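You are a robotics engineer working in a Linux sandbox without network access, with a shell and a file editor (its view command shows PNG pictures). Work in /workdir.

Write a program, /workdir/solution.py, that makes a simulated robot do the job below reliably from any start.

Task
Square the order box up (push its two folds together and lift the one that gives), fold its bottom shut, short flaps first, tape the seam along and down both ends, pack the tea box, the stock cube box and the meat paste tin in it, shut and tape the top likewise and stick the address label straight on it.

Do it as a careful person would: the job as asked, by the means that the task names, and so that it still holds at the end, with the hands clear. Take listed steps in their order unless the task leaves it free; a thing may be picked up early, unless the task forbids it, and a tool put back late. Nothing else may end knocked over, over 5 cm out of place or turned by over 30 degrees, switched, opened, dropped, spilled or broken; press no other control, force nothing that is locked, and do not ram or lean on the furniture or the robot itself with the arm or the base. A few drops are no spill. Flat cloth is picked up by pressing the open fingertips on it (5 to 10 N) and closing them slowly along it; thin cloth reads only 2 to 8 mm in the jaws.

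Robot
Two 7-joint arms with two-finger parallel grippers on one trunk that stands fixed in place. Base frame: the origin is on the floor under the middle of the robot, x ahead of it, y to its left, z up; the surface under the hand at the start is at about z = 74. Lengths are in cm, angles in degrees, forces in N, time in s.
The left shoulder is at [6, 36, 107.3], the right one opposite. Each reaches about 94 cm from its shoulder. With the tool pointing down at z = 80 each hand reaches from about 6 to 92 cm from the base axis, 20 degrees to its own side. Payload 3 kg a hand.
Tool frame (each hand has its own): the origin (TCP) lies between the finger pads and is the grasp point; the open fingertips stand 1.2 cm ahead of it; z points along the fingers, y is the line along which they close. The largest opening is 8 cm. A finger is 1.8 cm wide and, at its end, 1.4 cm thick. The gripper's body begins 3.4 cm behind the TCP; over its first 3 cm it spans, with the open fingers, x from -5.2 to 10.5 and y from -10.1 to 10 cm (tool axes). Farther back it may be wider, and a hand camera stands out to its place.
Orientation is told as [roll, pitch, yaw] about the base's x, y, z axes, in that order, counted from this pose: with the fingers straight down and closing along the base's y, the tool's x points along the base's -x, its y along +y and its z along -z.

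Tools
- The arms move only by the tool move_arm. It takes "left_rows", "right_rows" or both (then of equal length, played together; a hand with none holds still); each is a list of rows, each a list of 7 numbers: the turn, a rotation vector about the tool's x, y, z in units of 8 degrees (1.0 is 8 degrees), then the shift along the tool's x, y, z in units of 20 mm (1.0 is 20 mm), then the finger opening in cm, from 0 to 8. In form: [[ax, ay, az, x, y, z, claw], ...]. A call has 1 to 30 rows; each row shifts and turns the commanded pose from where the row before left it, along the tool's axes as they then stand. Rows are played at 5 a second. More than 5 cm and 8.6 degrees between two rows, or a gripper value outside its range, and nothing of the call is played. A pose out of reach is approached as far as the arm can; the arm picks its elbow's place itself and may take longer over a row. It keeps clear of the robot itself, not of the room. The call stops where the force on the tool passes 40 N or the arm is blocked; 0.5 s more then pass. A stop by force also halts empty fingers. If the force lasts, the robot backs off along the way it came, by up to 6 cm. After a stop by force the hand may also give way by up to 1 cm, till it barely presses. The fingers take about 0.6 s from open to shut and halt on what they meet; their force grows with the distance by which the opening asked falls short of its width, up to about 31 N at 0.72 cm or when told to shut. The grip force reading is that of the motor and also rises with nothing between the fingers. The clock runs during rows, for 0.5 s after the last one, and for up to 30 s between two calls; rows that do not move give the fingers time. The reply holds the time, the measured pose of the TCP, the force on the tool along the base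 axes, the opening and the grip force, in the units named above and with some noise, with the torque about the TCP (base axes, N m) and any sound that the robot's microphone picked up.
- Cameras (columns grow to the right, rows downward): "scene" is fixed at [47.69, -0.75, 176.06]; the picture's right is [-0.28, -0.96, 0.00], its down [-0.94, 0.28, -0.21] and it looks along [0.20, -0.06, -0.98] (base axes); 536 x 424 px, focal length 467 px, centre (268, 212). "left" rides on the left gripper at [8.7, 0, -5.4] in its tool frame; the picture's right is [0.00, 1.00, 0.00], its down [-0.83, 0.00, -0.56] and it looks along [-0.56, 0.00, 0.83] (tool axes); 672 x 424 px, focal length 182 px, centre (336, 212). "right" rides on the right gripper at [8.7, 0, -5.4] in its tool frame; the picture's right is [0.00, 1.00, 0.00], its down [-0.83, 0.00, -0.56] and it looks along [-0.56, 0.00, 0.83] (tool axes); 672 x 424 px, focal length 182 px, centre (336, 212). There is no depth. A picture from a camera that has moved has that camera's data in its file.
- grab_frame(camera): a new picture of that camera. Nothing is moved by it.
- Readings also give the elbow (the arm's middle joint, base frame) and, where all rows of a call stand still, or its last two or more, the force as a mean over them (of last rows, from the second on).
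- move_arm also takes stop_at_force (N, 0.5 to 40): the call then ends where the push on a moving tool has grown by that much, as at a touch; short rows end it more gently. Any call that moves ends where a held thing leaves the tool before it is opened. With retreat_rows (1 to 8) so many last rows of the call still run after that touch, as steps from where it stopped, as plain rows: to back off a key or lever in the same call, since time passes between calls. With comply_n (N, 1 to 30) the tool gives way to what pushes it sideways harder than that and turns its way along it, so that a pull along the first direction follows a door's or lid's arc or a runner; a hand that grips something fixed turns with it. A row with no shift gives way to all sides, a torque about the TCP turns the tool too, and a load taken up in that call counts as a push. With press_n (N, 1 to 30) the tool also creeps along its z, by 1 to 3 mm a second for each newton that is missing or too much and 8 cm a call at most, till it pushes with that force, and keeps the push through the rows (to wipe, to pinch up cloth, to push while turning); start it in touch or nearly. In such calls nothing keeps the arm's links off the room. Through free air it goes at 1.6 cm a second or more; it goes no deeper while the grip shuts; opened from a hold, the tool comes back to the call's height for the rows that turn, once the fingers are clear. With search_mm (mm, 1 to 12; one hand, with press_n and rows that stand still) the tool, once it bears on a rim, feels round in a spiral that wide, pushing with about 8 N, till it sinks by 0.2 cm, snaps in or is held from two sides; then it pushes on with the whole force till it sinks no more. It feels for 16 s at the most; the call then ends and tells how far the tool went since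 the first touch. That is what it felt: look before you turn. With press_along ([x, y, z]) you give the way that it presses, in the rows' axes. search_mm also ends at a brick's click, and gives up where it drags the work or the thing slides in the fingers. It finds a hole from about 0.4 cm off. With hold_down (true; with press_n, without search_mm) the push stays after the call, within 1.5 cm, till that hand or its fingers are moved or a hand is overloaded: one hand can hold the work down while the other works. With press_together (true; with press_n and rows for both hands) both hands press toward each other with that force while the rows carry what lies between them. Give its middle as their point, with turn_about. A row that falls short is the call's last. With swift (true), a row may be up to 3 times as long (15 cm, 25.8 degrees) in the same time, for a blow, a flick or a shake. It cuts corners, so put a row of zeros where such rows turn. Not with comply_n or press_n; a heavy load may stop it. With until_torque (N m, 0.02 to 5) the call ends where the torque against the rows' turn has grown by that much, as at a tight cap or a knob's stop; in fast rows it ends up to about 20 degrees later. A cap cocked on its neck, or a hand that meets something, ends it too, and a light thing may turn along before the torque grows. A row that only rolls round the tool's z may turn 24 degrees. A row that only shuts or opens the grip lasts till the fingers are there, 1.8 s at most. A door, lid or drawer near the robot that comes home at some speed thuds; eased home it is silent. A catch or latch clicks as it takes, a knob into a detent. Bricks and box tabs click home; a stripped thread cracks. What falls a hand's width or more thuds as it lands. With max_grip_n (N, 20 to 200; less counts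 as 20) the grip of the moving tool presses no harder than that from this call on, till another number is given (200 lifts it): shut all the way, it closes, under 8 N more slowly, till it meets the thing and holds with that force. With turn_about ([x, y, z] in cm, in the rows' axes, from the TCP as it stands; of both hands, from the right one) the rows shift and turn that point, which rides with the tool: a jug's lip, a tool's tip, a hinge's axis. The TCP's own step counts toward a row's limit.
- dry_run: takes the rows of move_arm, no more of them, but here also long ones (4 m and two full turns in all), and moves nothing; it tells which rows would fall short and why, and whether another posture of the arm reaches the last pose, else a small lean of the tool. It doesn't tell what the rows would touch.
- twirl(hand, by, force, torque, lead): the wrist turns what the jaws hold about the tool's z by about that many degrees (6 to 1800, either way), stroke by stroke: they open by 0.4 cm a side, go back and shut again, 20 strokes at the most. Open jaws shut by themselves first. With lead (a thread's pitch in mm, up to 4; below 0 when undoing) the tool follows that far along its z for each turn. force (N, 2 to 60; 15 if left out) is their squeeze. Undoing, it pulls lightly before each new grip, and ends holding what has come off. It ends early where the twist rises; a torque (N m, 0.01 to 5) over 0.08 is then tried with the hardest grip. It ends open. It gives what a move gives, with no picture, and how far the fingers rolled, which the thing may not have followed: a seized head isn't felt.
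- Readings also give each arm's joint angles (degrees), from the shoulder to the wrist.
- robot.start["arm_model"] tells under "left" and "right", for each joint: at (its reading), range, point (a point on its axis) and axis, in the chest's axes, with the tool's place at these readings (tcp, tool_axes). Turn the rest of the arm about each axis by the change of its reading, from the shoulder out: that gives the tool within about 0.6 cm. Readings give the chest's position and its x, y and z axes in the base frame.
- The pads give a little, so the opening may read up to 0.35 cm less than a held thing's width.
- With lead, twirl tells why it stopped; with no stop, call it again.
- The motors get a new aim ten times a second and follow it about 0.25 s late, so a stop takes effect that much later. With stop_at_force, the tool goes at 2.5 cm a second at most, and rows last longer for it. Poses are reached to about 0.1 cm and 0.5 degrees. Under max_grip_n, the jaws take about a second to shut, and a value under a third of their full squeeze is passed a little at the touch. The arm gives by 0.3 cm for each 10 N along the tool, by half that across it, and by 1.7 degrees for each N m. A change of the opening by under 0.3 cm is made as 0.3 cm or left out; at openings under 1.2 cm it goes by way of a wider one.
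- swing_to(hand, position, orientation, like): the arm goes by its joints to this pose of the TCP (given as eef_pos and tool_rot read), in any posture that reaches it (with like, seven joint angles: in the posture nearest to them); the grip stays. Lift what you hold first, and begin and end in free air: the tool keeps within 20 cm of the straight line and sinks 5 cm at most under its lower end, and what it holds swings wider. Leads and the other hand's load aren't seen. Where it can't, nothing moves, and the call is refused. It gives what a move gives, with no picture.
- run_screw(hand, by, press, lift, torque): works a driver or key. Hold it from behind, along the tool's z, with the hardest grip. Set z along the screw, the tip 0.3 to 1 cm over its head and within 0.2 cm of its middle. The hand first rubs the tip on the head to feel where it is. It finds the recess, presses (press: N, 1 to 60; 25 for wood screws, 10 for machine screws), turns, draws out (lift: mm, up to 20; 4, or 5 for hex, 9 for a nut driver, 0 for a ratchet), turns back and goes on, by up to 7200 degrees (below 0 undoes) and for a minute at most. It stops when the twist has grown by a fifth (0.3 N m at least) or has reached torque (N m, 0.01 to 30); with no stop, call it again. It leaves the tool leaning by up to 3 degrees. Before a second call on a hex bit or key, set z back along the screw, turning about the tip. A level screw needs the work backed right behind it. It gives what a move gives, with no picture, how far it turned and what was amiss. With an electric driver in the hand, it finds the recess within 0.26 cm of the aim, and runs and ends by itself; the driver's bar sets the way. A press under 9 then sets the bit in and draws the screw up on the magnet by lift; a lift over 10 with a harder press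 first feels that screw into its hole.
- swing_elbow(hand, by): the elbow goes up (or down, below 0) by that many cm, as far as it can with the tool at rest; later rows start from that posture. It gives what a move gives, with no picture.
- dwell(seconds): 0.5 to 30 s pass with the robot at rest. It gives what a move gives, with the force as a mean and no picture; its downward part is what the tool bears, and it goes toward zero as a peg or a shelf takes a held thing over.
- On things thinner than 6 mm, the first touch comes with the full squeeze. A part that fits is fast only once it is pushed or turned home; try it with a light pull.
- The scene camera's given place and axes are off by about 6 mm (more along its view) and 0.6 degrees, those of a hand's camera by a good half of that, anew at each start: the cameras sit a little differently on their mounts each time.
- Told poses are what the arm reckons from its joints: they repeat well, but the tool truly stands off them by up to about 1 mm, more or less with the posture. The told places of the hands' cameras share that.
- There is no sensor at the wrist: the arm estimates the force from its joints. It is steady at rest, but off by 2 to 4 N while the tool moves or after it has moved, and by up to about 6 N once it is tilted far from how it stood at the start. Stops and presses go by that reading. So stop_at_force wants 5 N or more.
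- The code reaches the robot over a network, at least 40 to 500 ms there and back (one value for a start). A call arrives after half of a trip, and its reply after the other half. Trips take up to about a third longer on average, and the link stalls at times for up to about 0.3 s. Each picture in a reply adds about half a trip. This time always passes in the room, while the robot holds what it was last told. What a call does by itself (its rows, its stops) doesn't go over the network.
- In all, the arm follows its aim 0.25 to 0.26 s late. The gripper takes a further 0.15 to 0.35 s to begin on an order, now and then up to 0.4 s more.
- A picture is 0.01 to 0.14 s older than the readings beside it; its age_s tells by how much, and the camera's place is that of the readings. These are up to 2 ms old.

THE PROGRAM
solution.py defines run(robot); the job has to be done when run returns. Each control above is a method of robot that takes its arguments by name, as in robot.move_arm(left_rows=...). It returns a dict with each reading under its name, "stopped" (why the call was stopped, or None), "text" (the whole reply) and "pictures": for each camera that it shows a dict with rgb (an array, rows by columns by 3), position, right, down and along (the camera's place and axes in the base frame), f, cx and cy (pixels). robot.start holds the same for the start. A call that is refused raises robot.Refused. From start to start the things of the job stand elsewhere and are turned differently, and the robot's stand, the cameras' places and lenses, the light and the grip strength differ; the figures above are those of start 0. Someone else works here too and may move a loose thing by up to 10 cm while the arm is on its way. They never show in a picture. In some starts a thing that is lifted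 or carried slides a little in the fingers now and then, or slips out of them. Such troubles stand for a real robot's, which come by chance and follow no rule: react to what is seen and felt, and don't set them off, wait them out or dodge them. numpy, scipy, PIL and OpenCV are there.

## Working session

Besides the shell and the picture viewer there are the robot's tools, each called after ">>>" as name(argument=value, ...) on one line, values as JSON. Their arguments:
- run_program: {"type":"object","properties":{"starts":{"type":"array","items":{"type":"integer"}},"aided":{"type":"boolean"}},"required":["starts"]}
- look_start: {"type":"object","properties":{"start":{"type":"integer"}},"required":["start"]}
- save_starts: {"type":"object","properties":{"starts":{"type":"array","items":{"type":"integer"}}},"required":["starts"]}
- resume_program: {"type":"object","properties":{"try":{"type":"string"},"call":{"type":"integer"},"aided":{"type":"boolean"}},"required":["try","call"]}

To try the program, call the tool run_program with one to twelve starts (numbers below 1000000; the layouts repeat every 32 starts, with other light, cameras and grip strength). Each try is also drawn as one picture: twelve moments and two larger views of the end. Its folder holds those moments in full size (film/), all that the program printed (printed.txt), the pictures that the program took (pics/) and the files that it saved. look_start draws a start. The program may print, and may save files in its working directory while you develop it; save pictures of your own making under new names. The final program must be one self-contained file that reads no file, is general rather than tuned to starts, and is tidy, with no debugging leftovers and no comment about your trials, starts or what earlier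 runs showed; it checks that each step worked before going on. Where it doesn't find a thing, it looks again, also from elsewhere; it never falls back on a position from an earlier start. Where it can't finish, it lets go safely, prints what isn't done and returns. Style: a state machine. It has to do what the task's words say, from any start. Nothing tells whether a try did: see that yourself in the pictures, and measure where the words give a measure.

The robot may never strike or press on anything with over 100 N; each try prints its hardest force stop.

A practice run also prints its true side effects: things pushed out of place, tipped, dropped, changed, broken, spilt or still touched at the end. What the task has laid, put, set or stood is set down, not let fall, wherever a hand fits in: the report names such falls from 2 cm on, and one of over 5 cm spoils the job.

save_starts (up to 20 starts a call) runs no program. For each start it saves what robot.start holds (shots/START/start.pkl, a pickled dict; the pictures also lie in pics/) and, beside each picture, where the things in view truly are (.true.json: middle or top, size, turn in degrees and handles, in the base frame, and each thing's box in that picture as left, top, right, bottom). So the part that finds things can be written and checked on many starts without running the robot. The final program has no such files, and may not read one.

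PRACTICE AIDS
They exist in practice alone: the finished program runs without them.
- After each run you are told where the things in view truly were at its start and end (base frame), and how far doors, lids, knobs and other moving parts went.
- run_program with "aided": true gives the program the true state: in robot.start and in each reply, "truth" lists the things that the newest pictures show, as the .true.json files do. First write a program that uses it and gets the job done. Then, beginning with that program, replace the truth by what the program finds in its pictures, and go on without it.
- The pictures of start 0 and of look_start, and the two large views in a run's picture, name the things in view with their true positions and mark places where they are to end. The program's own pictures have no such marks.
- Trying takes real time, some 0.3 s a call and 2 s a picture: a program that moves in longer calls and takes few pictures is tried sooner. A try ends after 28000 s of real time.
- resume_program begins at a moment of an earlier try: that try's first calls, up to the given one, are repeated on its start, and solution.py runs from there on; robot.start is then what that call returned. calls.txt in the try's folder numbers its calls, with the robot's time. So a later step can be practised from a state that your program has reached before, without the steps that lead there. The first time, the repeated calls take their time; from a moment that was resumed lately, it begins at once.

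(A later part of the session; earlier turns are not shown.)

>>> run_program(starts=[40,42,44,46,47,48,55,57,61,63], aided=true)

```text
start 40: the program ran to its end; ended at 827 s after 414 calls; force stops 0; side effects: none; picture: runs/075_start40/film.png
truly, at the start (base frame, cm): order box middle [73.5, -10.5, 74.2], turned -90.0 degrees; tea box middle [64.7, 9.7, 76.0], turned -168.0 degrees; order box inside top [69.0, -10.5, 82.8], turned -90.0 degrees; stock cube box middle [82.0, -43.8, 75.4], turned 167.0 degrees; meat paste tin middle [65.0, -44.1, 75.9], turned 93.0 degrees; address label middle [79.5, 18.0, 81.5], turned -90.0 degrees; label feeder middle [82.1, 18.0, 77.7], turned -90.0 degrees; order box back bottom flap middle [64.1, -27.5, 75.2], turned to 0.0 degrees (shut 90.0, open 0.0); order box left bottom flap middle [64.5, -7.0, 74.9], turned to 0.0 degrees (shut 90.0, open 0.0); order box back wall middle [73.5, -27.5, 75.2], turned to 178.0 degrees (shut 90.0, open 0.0); order box left wall middle [73.5, -7.0, 74.9], turned to 2.0 degrees (shut 90.0, open 0.0); order box front bottom flap middle [64.1, -10.5, 74.2], turned to 0.0 degrees (shut 90.0, open 0.0); order box left top flap middle [82.5, -7.0, 74.9], turned to 0.0 degrees (shut 90.0, open 0.0); red tape gun middle [76.9, -60.1, 76.9], turned 10.0 degrees
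truly, at the end (base frame, cm): order box middle [61.1, -17.5, 79.2], turned 167.0 degrees; address label middle [64.0, -4.8, 84.5], turned -104.0 degrees; order box right top flap middle [55.1, -7.0, 83.8], turned to 91.3 degrees (shut 90.0, open 0.0); order box front top flap middle [62.1, -13.3, 84.3], turned to 90.2 degrees (shut 90.0, open 0.0); order box back top flap middle [63.4, -4.7, 84.3], turned to 90.3 degrees (shut 90.0, open 0.0); order box right wall middle [50.9, -6.2, 79.2], turned to 87.7 degrees (shut 90.0, open 0.0); order box back wall middle [64.4, -0.5, 79.2], turned to 92.3 degrees (shut 90.0, open 0.0); order box left top flap middle [70.4, -11.0, 83.6], turned to 93.7 degrees (shut 90.0, open 0.0)
truly, parts that move: order box back bottom flap turns from 90 (shut) to 0 (open) degrees: 0 at the start, -1.5 to 90.4 on the way, 90 at the end; order box left bottom flap turns from 90 (shut) to 0 (open) degrees: 0 at the start, 0 to 154.8 on the way, 89.7 at the end; order box back wall turns from 90 (shut) to 0 (open) degrees: 178 at the start, 46.8 to 178 on the way, 92.3 at the end; order box left wall turns from 90 (shut) to 0 (open) degrees: 2 at the start, 2 to 133.2 on the way, 87.7 at the end; order box front bottom flap turns from 90 (shut) to 0 (open) degrees: 0 at the start, -1.5 to 90.3 on the way, 90 at the end; order box left top flap turns from 90 (shut) to 0 (open) degrees: 0 at the start, 0 to 161.2 on the way, 93.7 at the end; order box back top flap turns from 90 (shut) to 0 (open) degrees: 0 at the start, -0.1 to 90.3 on the way, 90.3 at the end; order box right bottom flap turns from 90 (shut) to 0 (open) degrees: -0 at the start, -0 to 165.2 on the way, 90 at the end
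The order is packed, taped and labelled.

start 42: the program ran to its end; ended at 830 s after 440 calls; force stops 0; side effects: none; picture: runs/075_start42/film.png
truly, at the start (base frame, cm): order box middle [63.5, -0.5, 74.2], turned -90.0 degrees; tea box middle [60.4, 22.0, 76.0], turned -100.0 degrees; order box inside top [59.0, -0.5, 82.8], turned -90.0 degrees; stock cube box middle [66.0, -36.5, 75.4], turned -4.0 degrees; meat paste tin middle [55.1, -35.9, 75.9], turned -54.0 degrees; address label middle [69.5, 28.0, 81.5], turned -90.0 degrees; order box back bottom flap middle [54.1, -17.5, 75.2], turned to 0.0 degrees (shut 90.0, open 0.0); order box back wall middle [63.5, -17.5, 75.2], turned to 178.0 degrees (shut 90.0, open 0.0); red tape gun middle [66.9, -50.1, 76.9], turned 10.0 degrees; order box back top flap middle [72.9, -17.5, 75.2], turned to 0.0 degrees (shut 90.0, open 0.0); order box left bottom flap middle [54.5, 3.0, 74.9], turned to 0.0 degrees (shut 90.0, open 0.0); label feeder middle [72.1, 28.0, 77.7], turned -90.0 degrees; order box left wall middle [63.5, 3.0, 74.9], turned to 2.0 degrees (shut 90.0, open 0.0); order box front bottom flap middle [54.1, -0.5, 74.2], turned to 0.0 degrees (shut 90.0, open 0.0); order box left top flap middle [72.5, 3.0, 74.9], turned to 0.0 degrees (shut 90.0, open 0.0); order box front top flap middle [72.9, -0.5, 74.2], turned to 0.0 degrees (shut 90.0, open 0.0)
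truly, at the end (base frame, cm): order box middle [58.5, -15.4, 79.2], turned 172.0 degrees; address label middle [60.8, -2.4, 84.6], turned -99.0 degrees; order box back top flap middle [59.7, -2.4, 84.3], turned to 90.2 degrees (shut 90.0, open 0.0); order box front top flap middle [59.1, -11.1, 84.3], turned to 90.2 degrees (shut 90.0, open 0.0); order box right top flap middle [51.6, -5.5, 83.9], turned to 90.0 degrees (shut 90.0, open 0.0); order box back wall middle [60.3, 1.9, 79.2], turned to 92.2 degrees (shut 90.0, open 0.0); order box right wall middle [47.3, -5.0, 79.2], turned to 87.8 degrees (shut 90.0, open 0.0); label feeder middle [72.1, 28.0, 77.7], turned -90.0 degrees
truly, parts that move: order box back bottom flap turns from 90 (shut) to 0 (open) degrees: 0 at the start, 0 to 90.4 on the way, 90 at the end; order box back wall turns from 90 (shut) to 0 (open) degrees: 178 at the start, 47.2 to 178 on the way, 92.2 at the end; order box back top flap turns from 90 (shut) to 0 (open) degrees: 0 at the start, -0.2 to 90.3 on the way, 90.2 at the end; order box left bottom flap turns from 90 (shut) to 0 (open) degrees: 0 at the start, 0 to 154.9 on the way, 89.7 at the end; order box left wall turns from 90 (shut) to 0 (open) degrees: 2 at the start, 2 to 132.8 on the way, 87.8 at the end; order box front bottom flap turns from 90 (shut) to 0 (open) degrees: 0 at the start, -0.3 to 90.3 on the way, 90 at the end; order box left top flap turns from 90 (shut) to 0 (open) degrees: 0 at the start, 0 to 165.2 on the way, 95.2 at the end; order box front top flap turns from 90 (shut) to 0 (open) degrees: 0 at the start, -1.2 to 90.4 on the way, 90.2 at the end
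tape: the tape gun slipped from the jaws
The order is packed, taped and labelled.

start 44: the program ran to its end; ended at 764 s after 430 calls; force stops 0; side effects: none; picture: runs/075_start44/film.png
truly, at the start (base frame, cm): order box middle [55.8, -12.3, 74.2], turned -85.0 degrees; tea box middle [55.0, 9.8, 76.0], turned -171.0 degrees; order box inside top [51.3, -12.7, 82.8], turned -85.0 degrees; stock cube box middle [65.1, -46.3, 75.4], turned 30.0 degrees; meat paste tin middle [55.2, -46.4, 75.9], turned -16.0 degrees; address label middle [60.6, 22.6, 81.5], turned -80.0 degrees; order box back bottom flap middle [47.8, -30.0, 75.2], turned to 0.0 degrees (shut 90.0, open 0.0); order box back wall middle [57.2, -29.2, 75.2], turned to 178.0 degrees (shut 90.0, open 0.0); order box back top flap middle [66.5, -28.5, 75.2], turned to 0.0 degrees (shut 90.0, open 0.0); order box left bottom flap middle [46.5, -9.5, 74.9], turned to 0.0 degrees (shut 90.0, open 0.0); order box left wall middle [55.5, -8.8, 74.9], turned to 2.0 degrees (shut 90.0, open 0.0); order box front bottom flap middle [46.4, -13.1, 74.2], turned to 0.0 degrees (shut 90.0, open 0.0); red tape gun middle [70.1, -64.0, 76.9], turned 10.0 degrees; label feeder middle [63.2, 23.1, 77.7], turned -80.0 degrees; order box left top flap middle [64.5, -8.1, 74.9], turned to 0.0 degrees (shut 90.0, open 0.0); order box front top flap middle [65.1, -11.5, 74.2], turned to 0.0 degrees (shut 90.0, open 0.0)
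truly, at the end (base frame, cm): order box middle [60.4, -17.3, 79.2], turned 167.0 degrees; address label middle [64.4, -4.6, 84.5], turned -104.0 degrees; order box right top flap middle [54.5, -6.8, 83.9], turned to 90.0 degrees (shut 90.0, open 0.0); order box front top flap middle [61.4, -13.1, 84.3], turned to 90.2 degrees (shut 90.0, open 0.0); order box back top flap middle [62.8, -4.5, 84.3], turned to 90.2 degrees (shut 90.0, open 0.0); order box right wall middle [50.3, -5.9, 79.2], turned to 87.8 degrees (shut 90.0, open 0.0); order box back wall middle [63.8, -0.3, 79.2], turned to 92.2 degrees (shut 90.0, open 0.0); label feeder middle [63.2, 23.1, 77.7], turned -80.0 degrees; order box left top flap middle [69.8, -10.7, 83.9], turned to 90.5 degrees (shut 90.0, open 0.0)
truly, parts that move: order box back bottom flap turns from 90 (shut) to 0 (open) degrees: 0 at the start, 0 to 90.4 on the way, 90 at the end; order box back wall turns from 90 (shut) to 0 (open) degrees: 178 at the start, 47.4 to 178 on the way, 92.2 at the end; order box back top flap turns from 90 (shut) to 0 (open) degrees: 0 at the start, 0 to 90.3 on the way, 90.2 at the end; order box left bottom flap turns from 90 (shut) to 0 (open) degrees: 0 at the start, 0 to 158.8 on the way, 89.7 at the end; order box left wall turns from 90 (shut) to 0 (open) degrees: 2 at the start, 2 to 132.6 on the way, 87.7 at the end; order box front bottom flap turns from 90 (shut) to 0 (open) degrees: 0 at the start, 0 to 90.3 on the way, 90 at the end; order box left top flap turns from 90 (shut) to 0 (open) degrees: 0 at the start, -0.1 to 157.8 on the way, 90.5 at the end; order box front top flap turns from 90 (shut) to 0 (open) degrees: 0 at the start, -1 to 90.3 on the way, 90.2 at the end
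pack: there is no room to slide the stock cube box
pack: there is no room to slide the stock cube box
The order is packed, taped and labelled.

start 46: the program ran to its end; ended at 773 s after 424 calls; force stops 0; side effects: none; picture: runs/075_start46/film.png
truly, at the start (base frame, cm): order box middle [66.2, 13.1, 74.2], turned -92.0 degrees; tea box middle [66.2, 33.4, 76.0], turned -123.0 degrees; order box inside top [61.7, 13.2, 82.8], turned -92.0 degrees; stock cube box middle [80.0, -21.9, 75.4], turned 24.0 degrees; meat paste tin middle [68.7, -22.9, 75.9], turned -109.0 degrees; address label middle [78.6, 35.0, 81.5], turned -98.0 degrees; order box back bottom flap middle [56.3, -3.7, 75.2], turned to 0.0 degrees (shut 90.0, open 0.0); order box back wall middle [65.7, -3.9, 75.2], turned to 178.0 degrees (shut 90.0, open 0.0); order box back top flap middle [75.1, -4.2, 75.2], turned to 0.0 degrees (shut 90.0, open 0.0); order box front bottom flap middle [56.8, 13.3, 74.2], turned to 0.0 degrees (shut 90.0, open 0.0); order box left bottom flap middle [57.3, 16.8, 74.9], turned to 0.0 degrees (shut 90.0, open 0.0); order box left wall middle [66.3, 16.6, 74.9], turned to 2.0 degrees (shut 90.0, open 0.0); order box front top flap middle [75.6, 12.8, 74.2], turned to 0.0 degrees (shut 90.0, open 0.0); order box left top flap middle [75.3, 16.3, 74.9], turned to 0.0 degrees (shut 90.0, open 0.0)
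truly, at the end (base frame, cm): order box middle [60.1, -15.9, 79.2], turned 169.0 degrees; address label middle [63.1, -3.1, 84.5], turned -102.0 degrees; order box front top flap middle [60.9, -11.7, 84.3], turned to 90.1 degrees (shut 90.0, open 0.0); order box right top flap middle [53.8, -5.8, 83.9], turned to 89.9 degrees (shut 90.0, open 0.0); order box back top flap middle [62.1, -3.0, 84.3], turned to 90.2 degrees (shut 90.0, open 0.0); order box back wall middle [62.9, 1.2, 79.2], turned to 91.3 degrees (shut 90.0, open 0.0); order box right wall middle [49.5, -5.1, 79.2], turned to 88.7 degrees (shut 90.0, open 0.0); order box left top flap middle [69.3, -8.9, 83.4], turned to 96.6 degrees (shut 90.0, open 0.0)
truly, parts that move: order box back bottom flap turns from 90 (shut) to 0 (open) degrees: 0 at the start, -1.5 to 90.4 on the way, 90 at the end; order box back wall turns from 90 (shut) to 0 (open) degrees: 178 at the start, 46.9 to 178 on the way, 91.3 at the end; order box back top flap turns from 90 (shut) to 0 (open) degrees: 0 at the start, 0 to 90.3 on the way, 90.2 at the end; order box front bottom flap turns from 90 (shut) to 0 (open) degrees: 0 at the start, -1.5 to 90.3 on the way, 90 at the end; order box left bottom flap turns from 90 (shut) to 0 (open) degrees: 0 at the start, 0 to 156.7 on the way, 89.7 at the end; order box left wall turns from 90 (shut) to 0 (open) degrees: 2 at the start, 2 to 133.1 on the way, 88.7 at the end; order box front top flap turns from 90 (shut) to 0 (open) degrees: 0 at the start, -0.9 to 90.3 on the way, 90.1 at the end; order box left top flap turns from 90 (shut) to 0 (open) degrees: 0 at the start, 0 to 169.6 on the way, 96.6 at the end
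The order is packed, taped and labelled.

start 47: the program ran to its end; ended at 965 s after 451 calls; force stops 0; side effects: none; picture: runs/075_start47/film.png
truly, at the start (base frame, cm): order box middle [73.5, 4.5, 74.2], turned -90.0 degrees; tea box middle [89.2, 20.9, 76.0], turned -167.0 degrees; order box inside top [69.0, 4.5, 82.8], turned -90.0 degrees; stock cube box middle [84.7, -28.7, 75.4], turned -149.0 degrees; meat paste tin middle [73.6, -31.4, 75.9], turned -178.0 degrees; address label middle [79.5, 33.0, 81.5], turned -90.0 degrees; order box back bottom flap middle [64.1, -12.5, 75.2], turned to 0.0 degrees (shut 90.0, open 0.0); order box back wall middle [73.5, -12.5, 75.2], turned to 178.0 degrees (shut 90.0, open 0.0); red tape gun middle [76.9, -45.1, 76.9], turned 10.0 degrees; order box back top flap middle [82.9, -12.5, 75.2], turned to 0.0 degrees (shut 90.0, open 0.0)
truly, at the end (base frame, cm): order box middle [60.3, -16.2, 79.2], turned 169.0 degrees; address label middle [63.0, -3.4, 84.5], turned -101.0 degrees; order box front top flap middle [61.1, -11.9, 84.3], turned to 90.1 degrees (shut 90.0, open 0.0); order box right top flap middle [54.0, -6.0, 83.9], turned to 90.0 degrees (shut 90.0, open 0.0); order box back top flap middle [62.4, -3.3, 84.3], turned to 90.2 degrees (shut 90.0, open 0.0); order box back wall middle [63.3, 1.0, 79.2], turned to 91.2 degrees (shut 90.0, open 0.0); order box right wall middle [49.8, -5.3, 79.2], turned to 88.8 degrees (shut 90.0, open 0.0); order box left top flap middle [69.5, -9.2, 83.3], turned to 98.4 degrees (shut 90.0, open 0.0)
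truly, parts that move: order box back bottom flap turns from 90 (shut) to 0 (open) degrees: 0 at the start, 0 to 90.4 on the way, 90 at the end; order box back wall turns from 90 (shut) to 0 (open) degrees: 178 at the start, 46.9 to 178 on the way, 91.2 at the end; order box back top flap turns from 90 (shut) to 0 (open) degrees: 0 at the start, -0.5 to 90.3 on the way, 90.2 at the end; order box left bottom flap turns from 90 (shut) to 0 (open) degrees: 0 at the start, 0 to 156.9 on the way, 89.7 at the end; order box front bottom flap turns from 90 (shut) to 0 (open) degrees: 0 at the start, 0 to 90.4 on the way, 90 at the end; order box left wall turns from 90 (shut) to 0 (open) degrees: 2 at the start, 2 to 133.1 on the way, 88.8 at the end; order box left top flap turns from 90 (shut) to 0 (open) degrees: 0 at the start, 0 to 170.3 on the way, 98.4 at the end; order box right bottom flap turns from 90 (shut) to 0 (open) degrees: -0 at the start, -0 to 163.3 on the way, 90 at the end
The order is packed, taped and labelled.

start 48: the program ran to its end; ended at 707 s after 368 calls; force stops 0; side effects: order gun on the floor; picture: runs/075_start48/film.png
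truly, at the start (base frame, cm): order box middle [70.5, -13.4, 74.2], turned -75.0 degrees; tea box middle [56.9, 13.1, 76.0], turned 18.0 degrees; order box inside top [66.2, -14.5, 82.8], turned -75.0 degrees; stock cube box middle [50.0, -26.9, 75.4], turned -180.0 degrees; meat paste tin middle [51.2, -36.1, 75.9], turned -24.0 degrees; address label middle [79.9, 16.4, 81.5], turned -90.0 degrees; label feeder middle [82.5, 16.4, 77.7], turned -90.0 degrees; order box left wall middle [69.6, -10.0, 74.9], turned to 2.0 degrees (shut 90.0, open 0.0); order box left bottom flap middle [60.9, -12.3, 74.9], turned to 0.0 degrees (shut 90.0, open 0.0); order box left top flap middle [78.3, -7.7, 74.9], turned to 0.0 degrees (shut 90.0, open 0.0); order box front bottom flap middle [61.5, -15.8, 74.2], turned to 0.0 degrees (shut 90.0, open 0.0); order box front top flap middle [79.6, -11.0, 74.2], turned to 0.0 degrees (shut 90.0, open 0.0); order box back bottom flap middle [65.8, -32.2, 75.2], turned to 0.0 degrees (shut 90.0, open 0.0); order box right bottom flap middle [67.0, -35.5, 74.5], turned to -0.0 degrees (shut 90.0, open 0.0)
truly, at the end (base frame, cm): tea box middle [56.9, 13.1, 76.0], turned 18.0 degrees; stock cube box middle [50.0, -26.9, 75.4], turned -180.0 degrees; meat paste tin middle [51.2, -36.1, 75.9], turned -24.0 degrees; address label middle [79.9, 16.4, 81.5], turned -90.0 degrees; label feeder middle [82.5, 16.4, 77.7], turned -90.0 degrees
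truly, parts that move: order box left wall turns from 90 (shut) to 0 (open) degrees: 2 at the start, 2 to 132.6 on the way, 87.7 at the end; order box left bottom flap turns from 90 (shut) to 0 (open) degrees: 0 at the start, 0 to 158.1 on the way, 91.1 at the end; order box left top flap turns from 90 (shut) to 0 (open) degrees: 0 at the start, 0 to 0 on the way, 0 at the end; order box front bottom flap turns from 90 (shut) to 0 (open) degrees: 0 at the start, -0.3 to 90.3 on the way, 90.3 at the end; order box front top flap turns from 90 (shut) to 0 (open) degrees: 0 at the start, -0.1 to 2.3 on the way, 2.3 at the end; order box back bottom flap turns from 90 (shut) to 0 (open) degrees: 0 at the start, 0 to 90.4 on the way, 90.4 at the end; order box right bottom flap turns from 90 (shut) to 0 (open) degrees: -0 at the start, -0 to 165 on the way, 94.9 at the end; order box back wall turns from 90 (shut) to 0 (open) degrees: 178 at the start, 47.4 to 178 on the way, 92.3 at the end
tape: the tape did not take on the far end
inspect_tape: the tape did not take on the far end
inspect_tape: the seam needed another strip of tape
inspect_tape: an arm did not reach its place
inspect_tape: an arm did not reach its place
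inspect_tape: an arm did not reach its place
inspect_tape: an arm did not reach its place
inspect_tape: an arm did not reach its place
Not done: tape the bottom, pack the goods, fold the top shut, tape the top, stick the label on

start 55: the program ran to its end; ended at 959 s after 497 calls; force stops 1, the hardest at 40 N; side effects: tea box was let fall 4 cm into its place; picture: runs/075_start55/film.png
truly, at the start (base frame, cm): order box middle [66.3, -11.2, 74.2], turned -83.0 degrees; tea box middle [52.8, 8.9, 76.0], turned -30.0 degrees; order box inside top [61.9, -11.7, 82.8], turned -83.0 degrees; stock cube box middle [72.9, -45.7, 75.4], turned -82.0 degrees; meat paste tin middle [58.6, -48.6, 75.9], turned 9.0 degrees; address label middle [73.1, 10.4, 81.5], turned -57.0 degrees; order box back bottom flap middle [59.0, -29.2, 75.2], turned to 0.0 degrees (shut 90.0, open 0.0); order box right bottom flap middle [59.9, -32.6, 74.5], turned to -0.0 degrees (shut 90.0, open 0.0); label feeder middle [75.3, 11.8, 77.7], turned -57.0 degrees; order box left bottom flap middle [56.9, -8.8, 74.9], turned to 0.0 degrees (shut 90.0, open 0.0); order box left wall middle [65.9, -7.7, 74.9], turned to 2.0 degrees (shut 90.0, open 0.0); order box front bottom flap middle [57.0, -12.3, 74.2], turned to 0.0 degrees (shut 90.0, open 0.0); order box back wall middle [68.4, -28.0, 75.2], turned to 178.0 degrees (shut 90.0, open 0.0); order box left top flap middle [74.8, -6.6, 74.9], turned to 0.0 degrees (shut 90.0, open 0.0); order box front top flap middle [75.6, -10.0, 74.2], turned to 0.0 degrees (shut 90.0, open 0.0); order box back top flap middle [77.7, -26.9, 75.2], turned to 0.0 degrees (shut 90.0, open 0.0)
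truly, at the end (base frame, cm): order box middle [64.1, -23.6, 79.2], turned 176.0 degrees; tea box middle [67.4, -17.6, 76.6], turned -91.0 degrees; meat paste tin middle [66.7, -9.8, 76.4], turned 85.0 degrees; address label middle [73.1, 10.4, 81.5], turned -57.0 degrees; order box front top flap middle [64.1, -23.3, 88.6], turned to 4.7 degrees (shut 90.0, open 0.0); order box right top flap middle [57.0, -14.5, 83.2], turned to 99.7 degrees (shut 90.0, open 0.0); order box back top flap middle [65.8, -6.6, 88.6], turned to 3.0 degrees (shut 90.0, open 0.0); order box left top flap middle [73.0, -15.5, 85.0], turned to 75.3 degrees (shut 90.0, open 0.0); order box right wall middle [52.8, -14.0, 79.2], turned to 91.4 degrees (shut 90.0, open 0.0); order box back wall middle [65.9, -6.4, 79.2], turned to 88.6 degrees (shut 90.0, open 0.0); order box left wall middle [77.1, -15.9, 79.2], turned to 91.4 degrees (shut 90.0, open 0.0); order box left bottom flap middle [72.8, -15.5, 74.5], turned to 89.7 degrees (shut 90.0, open 0.0); order box leaflet middle [98.5, -19.1, 87.3], turned -99.0 degrees; label feeder middle [75.3, 11.8, 77.7], turned -57.0 degrees
truly, parts that move: order box back bottom flap turns from 90 (shut) to 0 (open) degrees: 0 at the start, 0 to 90.3 on the way, 90 at the end; order box right bottom flap turns from 90 (shut) to 0 (open) degrees: -0 at the start, -0 to 159 on the way, 89.9 at the end; order box left bottom flap turns from 90 (shut) to 0 (open) degrees: 0 at the start, 0 to 164.3 on the way, 89.7 at the end; order box left wall turns from 90 (shut) to 0 (open) degrees: 2 at the start, 2 to 132.6 on the way, 91.4 at the end; order box front bottom flap turns from 90 (shut) to 0 (open) degrees: 0 at the start, 0 to 90.4 on the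 way, 90 at the end; order box back wall turns from 90 (shut) to 0 (open) degrees: 178 at the start, 47.4 to 178 on the way, 88.6 at the end; order box left top flap turns from 90 (shut) to 0 (open) degrees: 0 at the start, 0 to 126.8 on the way, 75.3 at the end; order box front top flap turns from 90 (shut) to 0 (open) degrees: 0 at the start, -0.8 to 13.2 on the way, 4.7 at the end
square: the fingers met something on their way to the folds
pack: the tea box met the box on its way in
fold_long_flaps: the right long flap jammed
fold_long_flaps: the right long flap jammed
fold_long_flaps: the right long flap jammed
fold_long_flaps: the right long flap jammed
fold_long_flaps: the right long flap jammed
fold_long_flaps: the right long flap jammed
fold_long_flaps: the right long flap jammed
Not done: fold the top shut, tape the top, stick the label on

start 57: the program ran to its end; ended at 279 s after 155 calls; force stops 0; side effects: none; picture: runs/075_start57/film.png
truly, at the start (base frame, cm): tea box middle [66.8, 11.3, 76.0], turned 17.0 degrees; order box inside top [59.0, -5.5, 82.8], turned -90.0 degrees; stock cube box middle [72.1, -38.8, 75.4], turned 161.0 degrees; meat paste tin middle [54.5, -42.5, 75.9], turned -90.0 degrees; address label middle [69.5, 23.0, 81.5], turned -90.0 degrees; order box back bottom flap middle [54.1, -22.5, 75.2], turned to 0.0 degrees (shut 90.0, open 0.0); order box back wall middle [63.5, -22.5, 75.2], turned to 178.0 degrees (shut 90.0, open 0.0); order box left bottom flap middle [54.5, -2.0, 74.9], turned to 0.0 degrees (shut 90.0, open 0.0); order box back top flap middle [72.9, -22.5, 75.2], turned to 0.0 degrees (shut 90.0, open 0.0); label feeder middle [72.1, 23.0, 77.7], turned -90.0 degrees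; order box left wall middle [63.5, -2.0, 74.9], turned to 2.0 degrees (shut 90.0, open 0.0); order box front bottom flap middle [54.1, -5.5, 74.2], turned to 0.0 degrees (shut 90.0, open 0.0); red tape gun middle [66.9, -55.1, 76.9], turned 10.0 degrees; order box left top flap middle [72.5, -2.0, 74.9], turned to 0.0 degrees (shut 90.0, open 0.0); order box front top flap middle [72.9, -5.5, 74.2], turned to 0.0 degrees (shut 90.0, open 0.0)
truly, at the end (base frame, cm): order box middle [58.6, 1.0, 74.2], turned -105.0 degrees; tea box middle [69.3, 13.8, 76.0], turned -10.0 degrees; order box inside top [54.3, 2.1, 82.8], turned -105.0 degrees; stock cube box middle [72.1, -38.8, 75.4], turned 161.0 degrees; meat paste tin middle [54.5, -42.5, 75.9], turned -90.0 degrees; address label middle [69.5, 23.0, 81.5], turned -90.0 degrees; label feeder middle [72.1, 23.0, 77.7], turned -90.0 degrees; order box left wall middle [59.5, 4.4, 74.9], turned to 2.0 degrees (shut 90.0, open 0.0); order box left bottom flap middle [50.8, 6.7, 74.9], turned to 0.2 degrees (shut 90.0, open 0.0); order box back wall middle [54.3, -15.4, 75.2], turned to 178.0 degrees (shut 90.0, open 0.0); order box back bottom flap middle [45.3, -13.1, 75.2], turned to 0.2 degrees (shut 90.0, open 0.0); order box left top flap middle [68.2, 2.1, 74.9], turned to 0.2 degrees (shut 90.0, open 0.0); order box back top flap middle [63.4, -17.8, 75.2], turned to 0.1 degrees (shut 90.0, open 0.0); order box front bottom flap middle [49.5, 3.4, 74.2], turned to 0.0 degrees (shut 90.0, open 0.0); order box front top flap middle [67.7, -1.4, 74.2], turned to 0.0 degrees (shut 90.0, open 0.0)
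truly, parts that move: order box back bottom flap turns from 90 (shut) to 0 (open) degrees: 0 at the start, 0 to 0.2 on the way, 0.2 at the end; order box back wall turns from 90 (shut) to 0 (open) degrees: 178 at the start, 167.3 to 178 on the way, 178 at the end; order box left bottom flap turns from 90 (shut) to 0 (open) degrees: 0 at the start, 0 to 0.4 on the way, 0.2 at the end; order box back top flap turns from 90 (shut) to 0 (open) degrees: 0 at the start, 0 to 0.1 on the way, 0.1 at the end; order box left wall turns from 90 (shut) to 0 (open) degrees: 2 at the start, 2 to 12.7 on the way, 2 at the end; order box front bottom flap turns from 90 (shut) to 0 (open) degrees: 0 at the start, 0 to 0 on the way, 0 at the end; order box left top flap turns from 90 (shut) to 0 (open) degrees: 0 at the start, 0 to 0.3 on the way, 0.2 at the end; order box front top flap turns from 90 (shut) to 0 (open) degrees: 0 at the start, 0 to 0.2 on the way, 0 at the end
stand_on_end: the box is not as expected (flat)
square: the fingers met something on their way to the folds
stand_on_end: the box is not as expected (flat)
square: the fingers met something on their way to the folds
stand_on_end: the box is not as expected (flat)
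stand_on_end: the box is not as expected (flat)
square: the fingers met something on their way to the folds
Not done: square the box up, fold the bottom shut, tape the bottom, pack the goods, fold the top shut, tape the top, stick the label on

start 61: the program ran to its end; ended at 792 s after 423 calls; force stops 0; side effects: none; picture: runs/075_start61/film.png
truly, at the start (base frame, cm): order box middle [71.6, -2.2, 74.2], turned -90.0 degrees; tea box middle [58.2, 22.6, 76.0], turned 95.0 degrees; order box inside top [67.2, -2.1, 82.8], turned -90.0 degrees; stock cube box middle [73.7, -35.8, 75.4], turned -1.0 degrees; meat paste tin middle [65.4, -34.1, 75.9], turned 1.0 degrees; address label middle [68.3, 19.9, 81.5], turned -73.0 degrees; order box back bottom flap middle [62.1, -19.1, 75.2], turned to 0.0 degrees (shut 90.0, open 0.0); label feeder middle [70.8, 20.6, 77.7], turned -73.0 degrees; order box back wall middle [71.5, -19.1, 75.2], turned to 178.0 degrees (shut 90.0, open 0.0); order box left bottom flap middle [62.6, 1.4, 74.9], turned to 0.0 degrees (shut 90.0, open 0.0); order box front bottom flap middle [62.2, -2.1, 74.2], turned to 0.0 degrees (shut 90.0, open 0.0); order box back top flap middle [80.9, -19.2, 75.2], turned to 0.0 degrees (shut 90.0, open 0.0); order box left wall middle [71.6, 1.4, 74.9], turned to 2.0 degrees (shut 90.0, open 0.0); red tape gun middle [77.9, -53.4, 76.9], turned 9.0 degrees
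truly, at the end (base frame, cm): order box middle [59.9, -17.6, 79.2], turned 169.0 degrees; address label middle [62.9, -5.2, 84.5], turned -102.0 degrees; order box front top flap middle [60.7, -13.3, 84.3], turned to 90.1 degrees (shut 90.0, open 0.0); order box right top flap middle [53.7, -7.4, 83.9], turned to 90.0 degrees (shut 90.0, open 0.0); order box back top flap middle [62.1, -4.7, 84.3], turned to 90.2 degrees (shut 90.0, open 0.0); order box back wall middle [62.9, -0.5, 79.2], turned to 91.3 degrees (shut 90.0, open 0.0); order box right wall middle [49.4, -6.6, 79.2], turned to 88.7 degrees (shut 90.0, open 0.0); order box left top flap middle [69.2, -10.7, 83.2], turned to 99.7 degrees (shut 90.0, open 0.0); label feeder middle [70.6, 23.5, 77.7], turned -76.0 degrees
truly, parts that move: order box back bottom flap turns from 90 (shut) to 0 (open) degrees: 0 at the start, -1.5 to 90.4 on the way, 90 at the end; order box back wall turns from 90 (shut) to 0 (open) degrees: 178 at the start, 47.1 to 178 on the way, 91.3 at the end; order box left bottom flap turns from 90 (shut) to 0 (open) degrees: 0 at the start, 0 to 161.5 on the way, 89.7 at the end; order box front bottom flap turns from 90 (shut) to 0 (open) degrees: 0 at the start, -1.5 to 90.4 on the way, 90 at the end; order box back top flap turns from 90 (shut) to 0 (open) degrees: 0 at the start, -0.4 to 90.3 on the way, 90.2 at the end; order box left wall turns from 90 (shut) to 0 (open) degrees: 2 at the start, 2 to 132.9 on the way, 88.7 at the end; order box right bottom flap turns from 90 (shut) to 0 (open) degrees: -0 at the start, -0 to 163.2 on the way, 90 at the end; order box left top flap turns from 90 (shut) to 0 (open) degrees: 0 at the start, 0 to 172 on the way, 99.7 at the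 end
The order is packed, taped and labelled.

start 63: the program ran to its end; ended at 752 s after 418 calls; force stops 0; side effects: none; picture: runs/075_start63/film.png
truly, at the start (base frame, cm): tea box middle [51.9, 36.7, 76.0], turned 32.0 degrees; order box inside top [58.7, 10.4, 82.8], turned -84.0 degrees; stock cube box middle [56.5, -31.5, 75.4], turned 10.0 degrees; meat paste tin middle [76.1, -28.7, 75.9], turned 79.0 degrees; address label middle [69.5, 33.0, 81.5], turned -90.0 degrees; order box right bottom flap middle [56.2, -10.4, 74.5], turned to -0.0 degrees (shut 90.0, open 0.0); order box back bottom flap middle [55.5, -6.9, 75.2], turned to 0.0 degrees (shut 90.0, open 0.0); order box right wall middle [65.1, -9.6, 74.5], turned to 2.0 degrees (shut 90.0, open 0.0); order box back wall middle [64.8, -6.0, 75.2], turned to 178.0 degrees (shut 90.0, open 0.0); order box right top flap middle [74.1, -8.7, 74.5], turned to -0.0 degrees (shut 90.0, open 0.0); order box back top flap middle [74.1, -5.1, 75.2], turned to 0.0 degrees (shut 90.0, open 0.0); label feeder middle [72.1, 33.0, 77.7], turned -90.0 degrees; order box left bottom flap middle [53.9, 13.5, 74.9], turned to 0.0 degrees (shut 90.0, open 0.0); order box left wall middle [62.8, 14.4, 74.9], turned to 2.0 degrees (shut 90.0, open 0.0); red tape gun middle [66.9, -45.1, 76.9], turned 10.0 degrees; order box front bottom flap middle [53.8, 10.0, 74.2], turned to 0.0 degrees (shut 90.0, open 0.0)
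truly, at the end (base frame, cm): order box middle [60.9, -17.1, 79.2], turned 167.0 degrees; address label middle [64.5, -4.4, 84.5], turned -104.0 degrees; order box front top flap middle [61.9, -12.9, 84.3], turned to 90.2 degrees (shut 90.0, open 0.0); order box right top flap middle [54.9, -6.7, 83.9], turned to 90.0 degrees (shut 90.0, open 0.0); order box back top flap middle [63.2, -4.3, 84.3], turned to 90.2 degrees (shut 90.0, open 0.0); order box right wall middle [50.6, -5.9, 79.2], turned to 87.7 degrees (shut 90.0, open 0.0); order box back wall middle [64.1, -0.1, 79.2], turned to 92.3 degrees (shut 90.0, open 0.0); order box left top flap middle [70.2, -10.5, 83.7], turned to 93.1 degrees (shut 90.0, open 0.0); red tape gun middle [67.0, -45.1, 76.9], turned 10.0 degrees
truly, parts that move: order box right bottom flap turns from 90 (shut) to 0 (open) degrees: -0 at the start, -0 to 164.9 on the way, 89.7 at the end; order box back bottom flap turns from 90 (shut) to 0 (open) degrees: 0 at the start, 0 to 90.5 on the way, 90 at the end; order box right wall turns from 90 (shut) to 0 (open) degrees: 2 at the start, 2 to 133.2 on the way, 87.7 at the end; order box back wall turns from 90 (shut) to 0 (open) degrees: 178 at the start, 46.8 to 178 on the way, 92.3 at the end; order box right top flap turns from 90 (shut) to 0 (open) degrees: -0 at the start, -0 to 155.8 on the way, 90 at the end; order box back top flap turns from 90 (shut) to 0 (open) degrees: 0 at the start, -0.1 to 90.3 on the way, 90.2 at the end; order box left bottom flap turns from 90 (shut) to 0 (open) degrees: 0 at the start, 0 to 157.5 on the way, 89.7 at the end; order box left wall turns from 90 (shut) to 0 (open) degrees: 2 at the start, 2 to 133.2 on the way, 87.7 at the end
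tape: the tape gun slipped from the jaws
The order is packed, taped and labelled.
```

```bash
cd /workdir; sed -n '/^== square/,$p' runs/075_start57/log.txt | head -48 | cut -c1-200; grep -A14 "^== square" runs/075_start55/log.txt | head -16 | cut -c1-200
```

```text
== square call 37 t30
38 t32 l[49.0,8.1,39.0] F[1,-1,2] w8.00 r[49.0,-35.9,39.0] F[-1,-1,1] w8.00  
   things tea[0.98,0.73]err[0.1,-0.1,0.6] stock[0.8,1.0]err[-0.3,0.1,1.0] meat[1.0,1.0]err[0.1,0.1,-0.0] tape[0.99,0.98]err[0.1,-0.4,-0.5] label[0.89,0.72]err[0.2,0.5,-89.6]
   BOX p24 flat -> flat[63.7,-13.9,-0.1] [0.77,0.92][0.17,0.33] err[0.2,0.1,-0.1] lw2 ([63.5, -5.5, 74.2], -90.0, 0)
41 t38 l[61.9,5.0,11.0] F[1,0,1] w2.98 r[61.6,-33.5,10.9] F[-1,-2,0] w3.01  
42 t38 l[61.7,4.9,10.8] F[1,0,2] w2.98 r[61.6,-33.4,11.0] F[-1,-3,-1] w3.01  
   BOX p26 flat -> None [0.09,0.64] 
45 t40 l[61.7,4.9,6.7] F[1,0,0] w2.98 r[61.6,-33.3,6.9] F[-1,-2,0] w3.01  
46 t44 l[61.7,7.7,1.8] F[1,-2,2] w2.98 r[61.7,-36.1,1.9] F[-1,-2,1] w3.01  
47 t48 l[61.9,6.9,1.8] F[-2,18,8] w2.98 r[61.6,-35.2,3.4] F[0,-23,0] w3.01  
48 t56 l[59.6,3.0,12.5] F[1,0,0] w2.98 r[63.7,-31.2,15.0] F[-1,-2,1] w3.01  heard: thud
49 t60 l[60.3,-3.9,17.5] F[2,-2,0] w2.98 r[62.9,-24.0,18.4] F[0,-4,-1] w3.01  
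50 t65 l[60.0,-1.4,2.4] F[3,-7,19] w2.98 r[64.0,-31.2,18.1] F[0,-1,0] w3.01  
51 t68 l[59.2,3.5,4.5] F[1,-1,0] w2.98 r[64.5,-34.7,21.1] F[-1,-2,-2] w3.01  
52 t70 l[59.2,3.5,18.5] F[2,0,-1] w2.98 r[64.9,-37.7,23.0] F[1,-1,-2] w3.01  
53 t71 l[59.2,3.5,26.0] F[1,-1,1] w2.98 r[64.9,-37.6,26.0] F[-1,-2,0] w3.01  
== stand_on_end call 53 t71
54 t75 l[49.0,1.6,38.9] F[2,1,1] w8.00 r[48.9,-42.5,38.9] F[-1,-3,1] w7.97  
   things tea[0.95,0.81]err[0.3,0.4,1.5] MOVED 3.0 stock[0.7,0.94]err[-0.3,0.0,1.0] meat[1.0,1.0]err[0.1,0.1,-0.0] tape[0.96,0.98]err[0.2,-0.3,-0.3] label[0.78,0.57]err[0.2,0.5,-89.9]
   BOX p28 lying -> flat[62.6,-9.9,5.7] [0.17,0.27][0.96,0.75][0.08,0.24] err[0.0,-0.0,-0.3] lw2 ([61.7, -1.4, 74.2], -84.0, 0)
SETBACK the box is not as expected (flat)
57 t78 l[49.0,1.6,39.0] F[2,2,1] w8.00  
58 t78 r[49.0,-42.5,38.9] F[-1,-3,0] w7.97  
59 t79 l[49.0,1.6,39.0] F[2,2,1] w8.00 r[49.0,-42.5,38.9] F[-1,-3,0] w7.97  
== square call 59 t79
60 t81 l[49.0,12.1,39.0] F[1,-2,2] w8.00 r[49.0,-31.8,39.1] F[0,-3,-1] w7.97  
   things tea[0.92,0.78]err[0.2,0.2,2.2] stock[0.75,1.0]err[-0.4,0.1,0.1] meat[1.0,1.0]err[0.1,0.1,-0.0] tape[0.99,0.98]err[0.1,-0.3,-0.4] label[0.89,0.71]err[0.0,0.5,89.7]
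   BOX p30 flat -> flat[62.6,-9.7,5.7] [0.73,0.95][0.44,0.33] err[0.1,0.1,-0.3] lw2 ([61.7, -1.4, 74.2], -84.0, 0)
63 t86 l[58.8,9.0,10.7] F[1,0,0] w2.98 r[62.6,-29.2,11.0] F[-1,-2,0] w3.04  
   BOX p32 flat -> None [0.07,0.65] 
66 t88 l[58.7,8.9,6.8] F[1,0,1] w2.98 r[62.5,-29.2,6.8] F[0,-2,1] w3.04  
67 t92 l[58.5,11.5,2.3] F[1,0,1] w2.98 r[62.8,-32.0,2.0] F[0,-2,0] w3.04 TOUCH 
SETBACK the fingers met something on their way to the folds
68 t94 l[58.5,11.6,2.3] F[0,-2,0] w4.48  
69 t95 r[62.8,-32.0,2.0] F[0,-2,0] w4.54  
70 t98 l[58.5,11.4,33.9] F[0,0,1] w4.48 r[62.7,-32.1,33.9] F[-1,-1,1] w4.54  
== square call 70 t98
71 t102 l[49.0,12.3,39.0] F[2,0,1] w7.97 r[49.0,-31.8,39.0] F[0,-2,0] w8.00  
   things tea[0.97,0.58]err[0.3,0.1,-1.0] stock[0.75,1.0]err[-0.4,0.1,0.0] meat[1.0,1.0]err[0.1,0.1,-0.0] tape[0.96,0.98]err[0.1,-0.4,-0.4] label[0.88,0.71]err[0.0,0.6,89.3]
   BOX p34 flat -> flat[62.6,-9.8,5.6] [0.75,0.92][0.43,0.34] err[0.0,0.1,-0.4] lw2 ([61.7, -1.4, 74.2], -84.0, 0)
74 t108 l[58.7,8.9,10.9] F[2,0,0] w3.01 r[62.5,-29.3,10.9] F[-2,-2,0] w2.98  
   BOX p36 flat -> None [0.08,0.66] 
77 t110 l[58.8,8.8,6.8] F[2,0,1] w3.01 r[62.5,-29.2,7.0] F[-1,-4,0] w2.98  
78 t114 l[58.5,11.6,1.9] F[0,0,3] w3.01 r[62.9,-32.0,1.9] F[0,-1,0] w2.98  
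79 t118 l[58.8,10.7,1.8] F[-4,20,7] w3.01 r[62.8,-31.2,3.5] F[4,-22,1] w2.98  
80 t125 l[57.9,6.8,12.7] F[2,0,-1] w3.01 r[63.4,-26.9,14.9] F[0,-3,2] w2.98  
81 t129 l[59.0,0.1,17.5] F[3,-1,-1] w3.01 r[62.3,-19.8,18.3] F[-1,-4,0] w2.98  
82 t134 l[58.7,2.5,2.4] F[2,-9,18] w3.01 r[63.5,-27.1,18.1] F[-1,-2,-1] w2.98  
== square call 36 t31
37 t32 l[49.0,2.6,38.9] F[0,-1,-3] w8.01 r[49.0,-41.4,39.0] F[-3,1,-1] w8.01  
   things tea[1.0,0.92]err[-0.1,0.2,-0.3] stock[1.0,0.96]err[-0.0,0.1,1.8] meat[1.0,1.0]err[0.0,0.1,-0.0] tape[0.94,0.98]err[0.1,-0.2,-0.3] label[0.97,0.67]err[-0.2,0.7,89.7]
   BOX p24 flat -> flat[67.4,-19.4,7.0] [0.96,0.8][0.44,0.38] err[0.1,0.2,0.0] lw2 ([66.3, -11.2, 74.2], -83.0, 0)
40 t38 l[63.2,-1.0,10.8] F[-1,0,-3] w3.04 r[67.7,-38.8,10.8] F[-1,0,1] w3.04  
   BOX p26 flat -> None [0.16,0.64] 
43 t39 l[63.1,-1.0,6.8] F[-2,0,-1] w3.04 r[67.8,-39.0,7.0] F[0,1,-1] w3.04  
44 t43 l[62.8,1.8,2.1] F[1,-2,-3] w3.04 q[15,58,27,80,-43,68,-26] r[68.2,-41.9,2.3] F[-1,1,1] w3.04 q[-17,42,11,108,-15,32,-93] stopped in row 16 (right hand): the force on the tool passed its limit a
SETBACK the fingers met something on their way to the folds
45 t45 l[62.8,1.8,2.1] F[1,-2,-3] w4.55  
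46 t46 r[68.2,-41.9,2.3] F[-2,1,1] w4.55  
47 t48 l[62.9,1.8,33.9] F[-2,0,-3] w4.55 r[68.2,-41.9,33.9] F[-2,0,-1] w4.55  
== square call 47 t48
48 t52 l[49.0,2.6,39.0] F[1,-2,-2] w8.01 r[49.0,-41.4,38.9] F[-2,1,0] w8.01  
   things tea[1.0,0.97]err[-0.1,0.2,-0.3] stock[0.97,0.91]err[0.0,0.1,1.2] meat[1.0,1.0]err[0.0,0.1,0.0] tape[0.98,0.98]err[0.1,-0.1,-0.2] label[0.98,0.59]err[-0.2,0.6,89.5]
   BOX p28 flat -> flat[67.4,-19.4,7.0] [0.96,0.77][0.44,0.41] err[0.1,0.2,-0.0] lw2 ([66.3, -11.2, 74.2], -83.0, 0)
```

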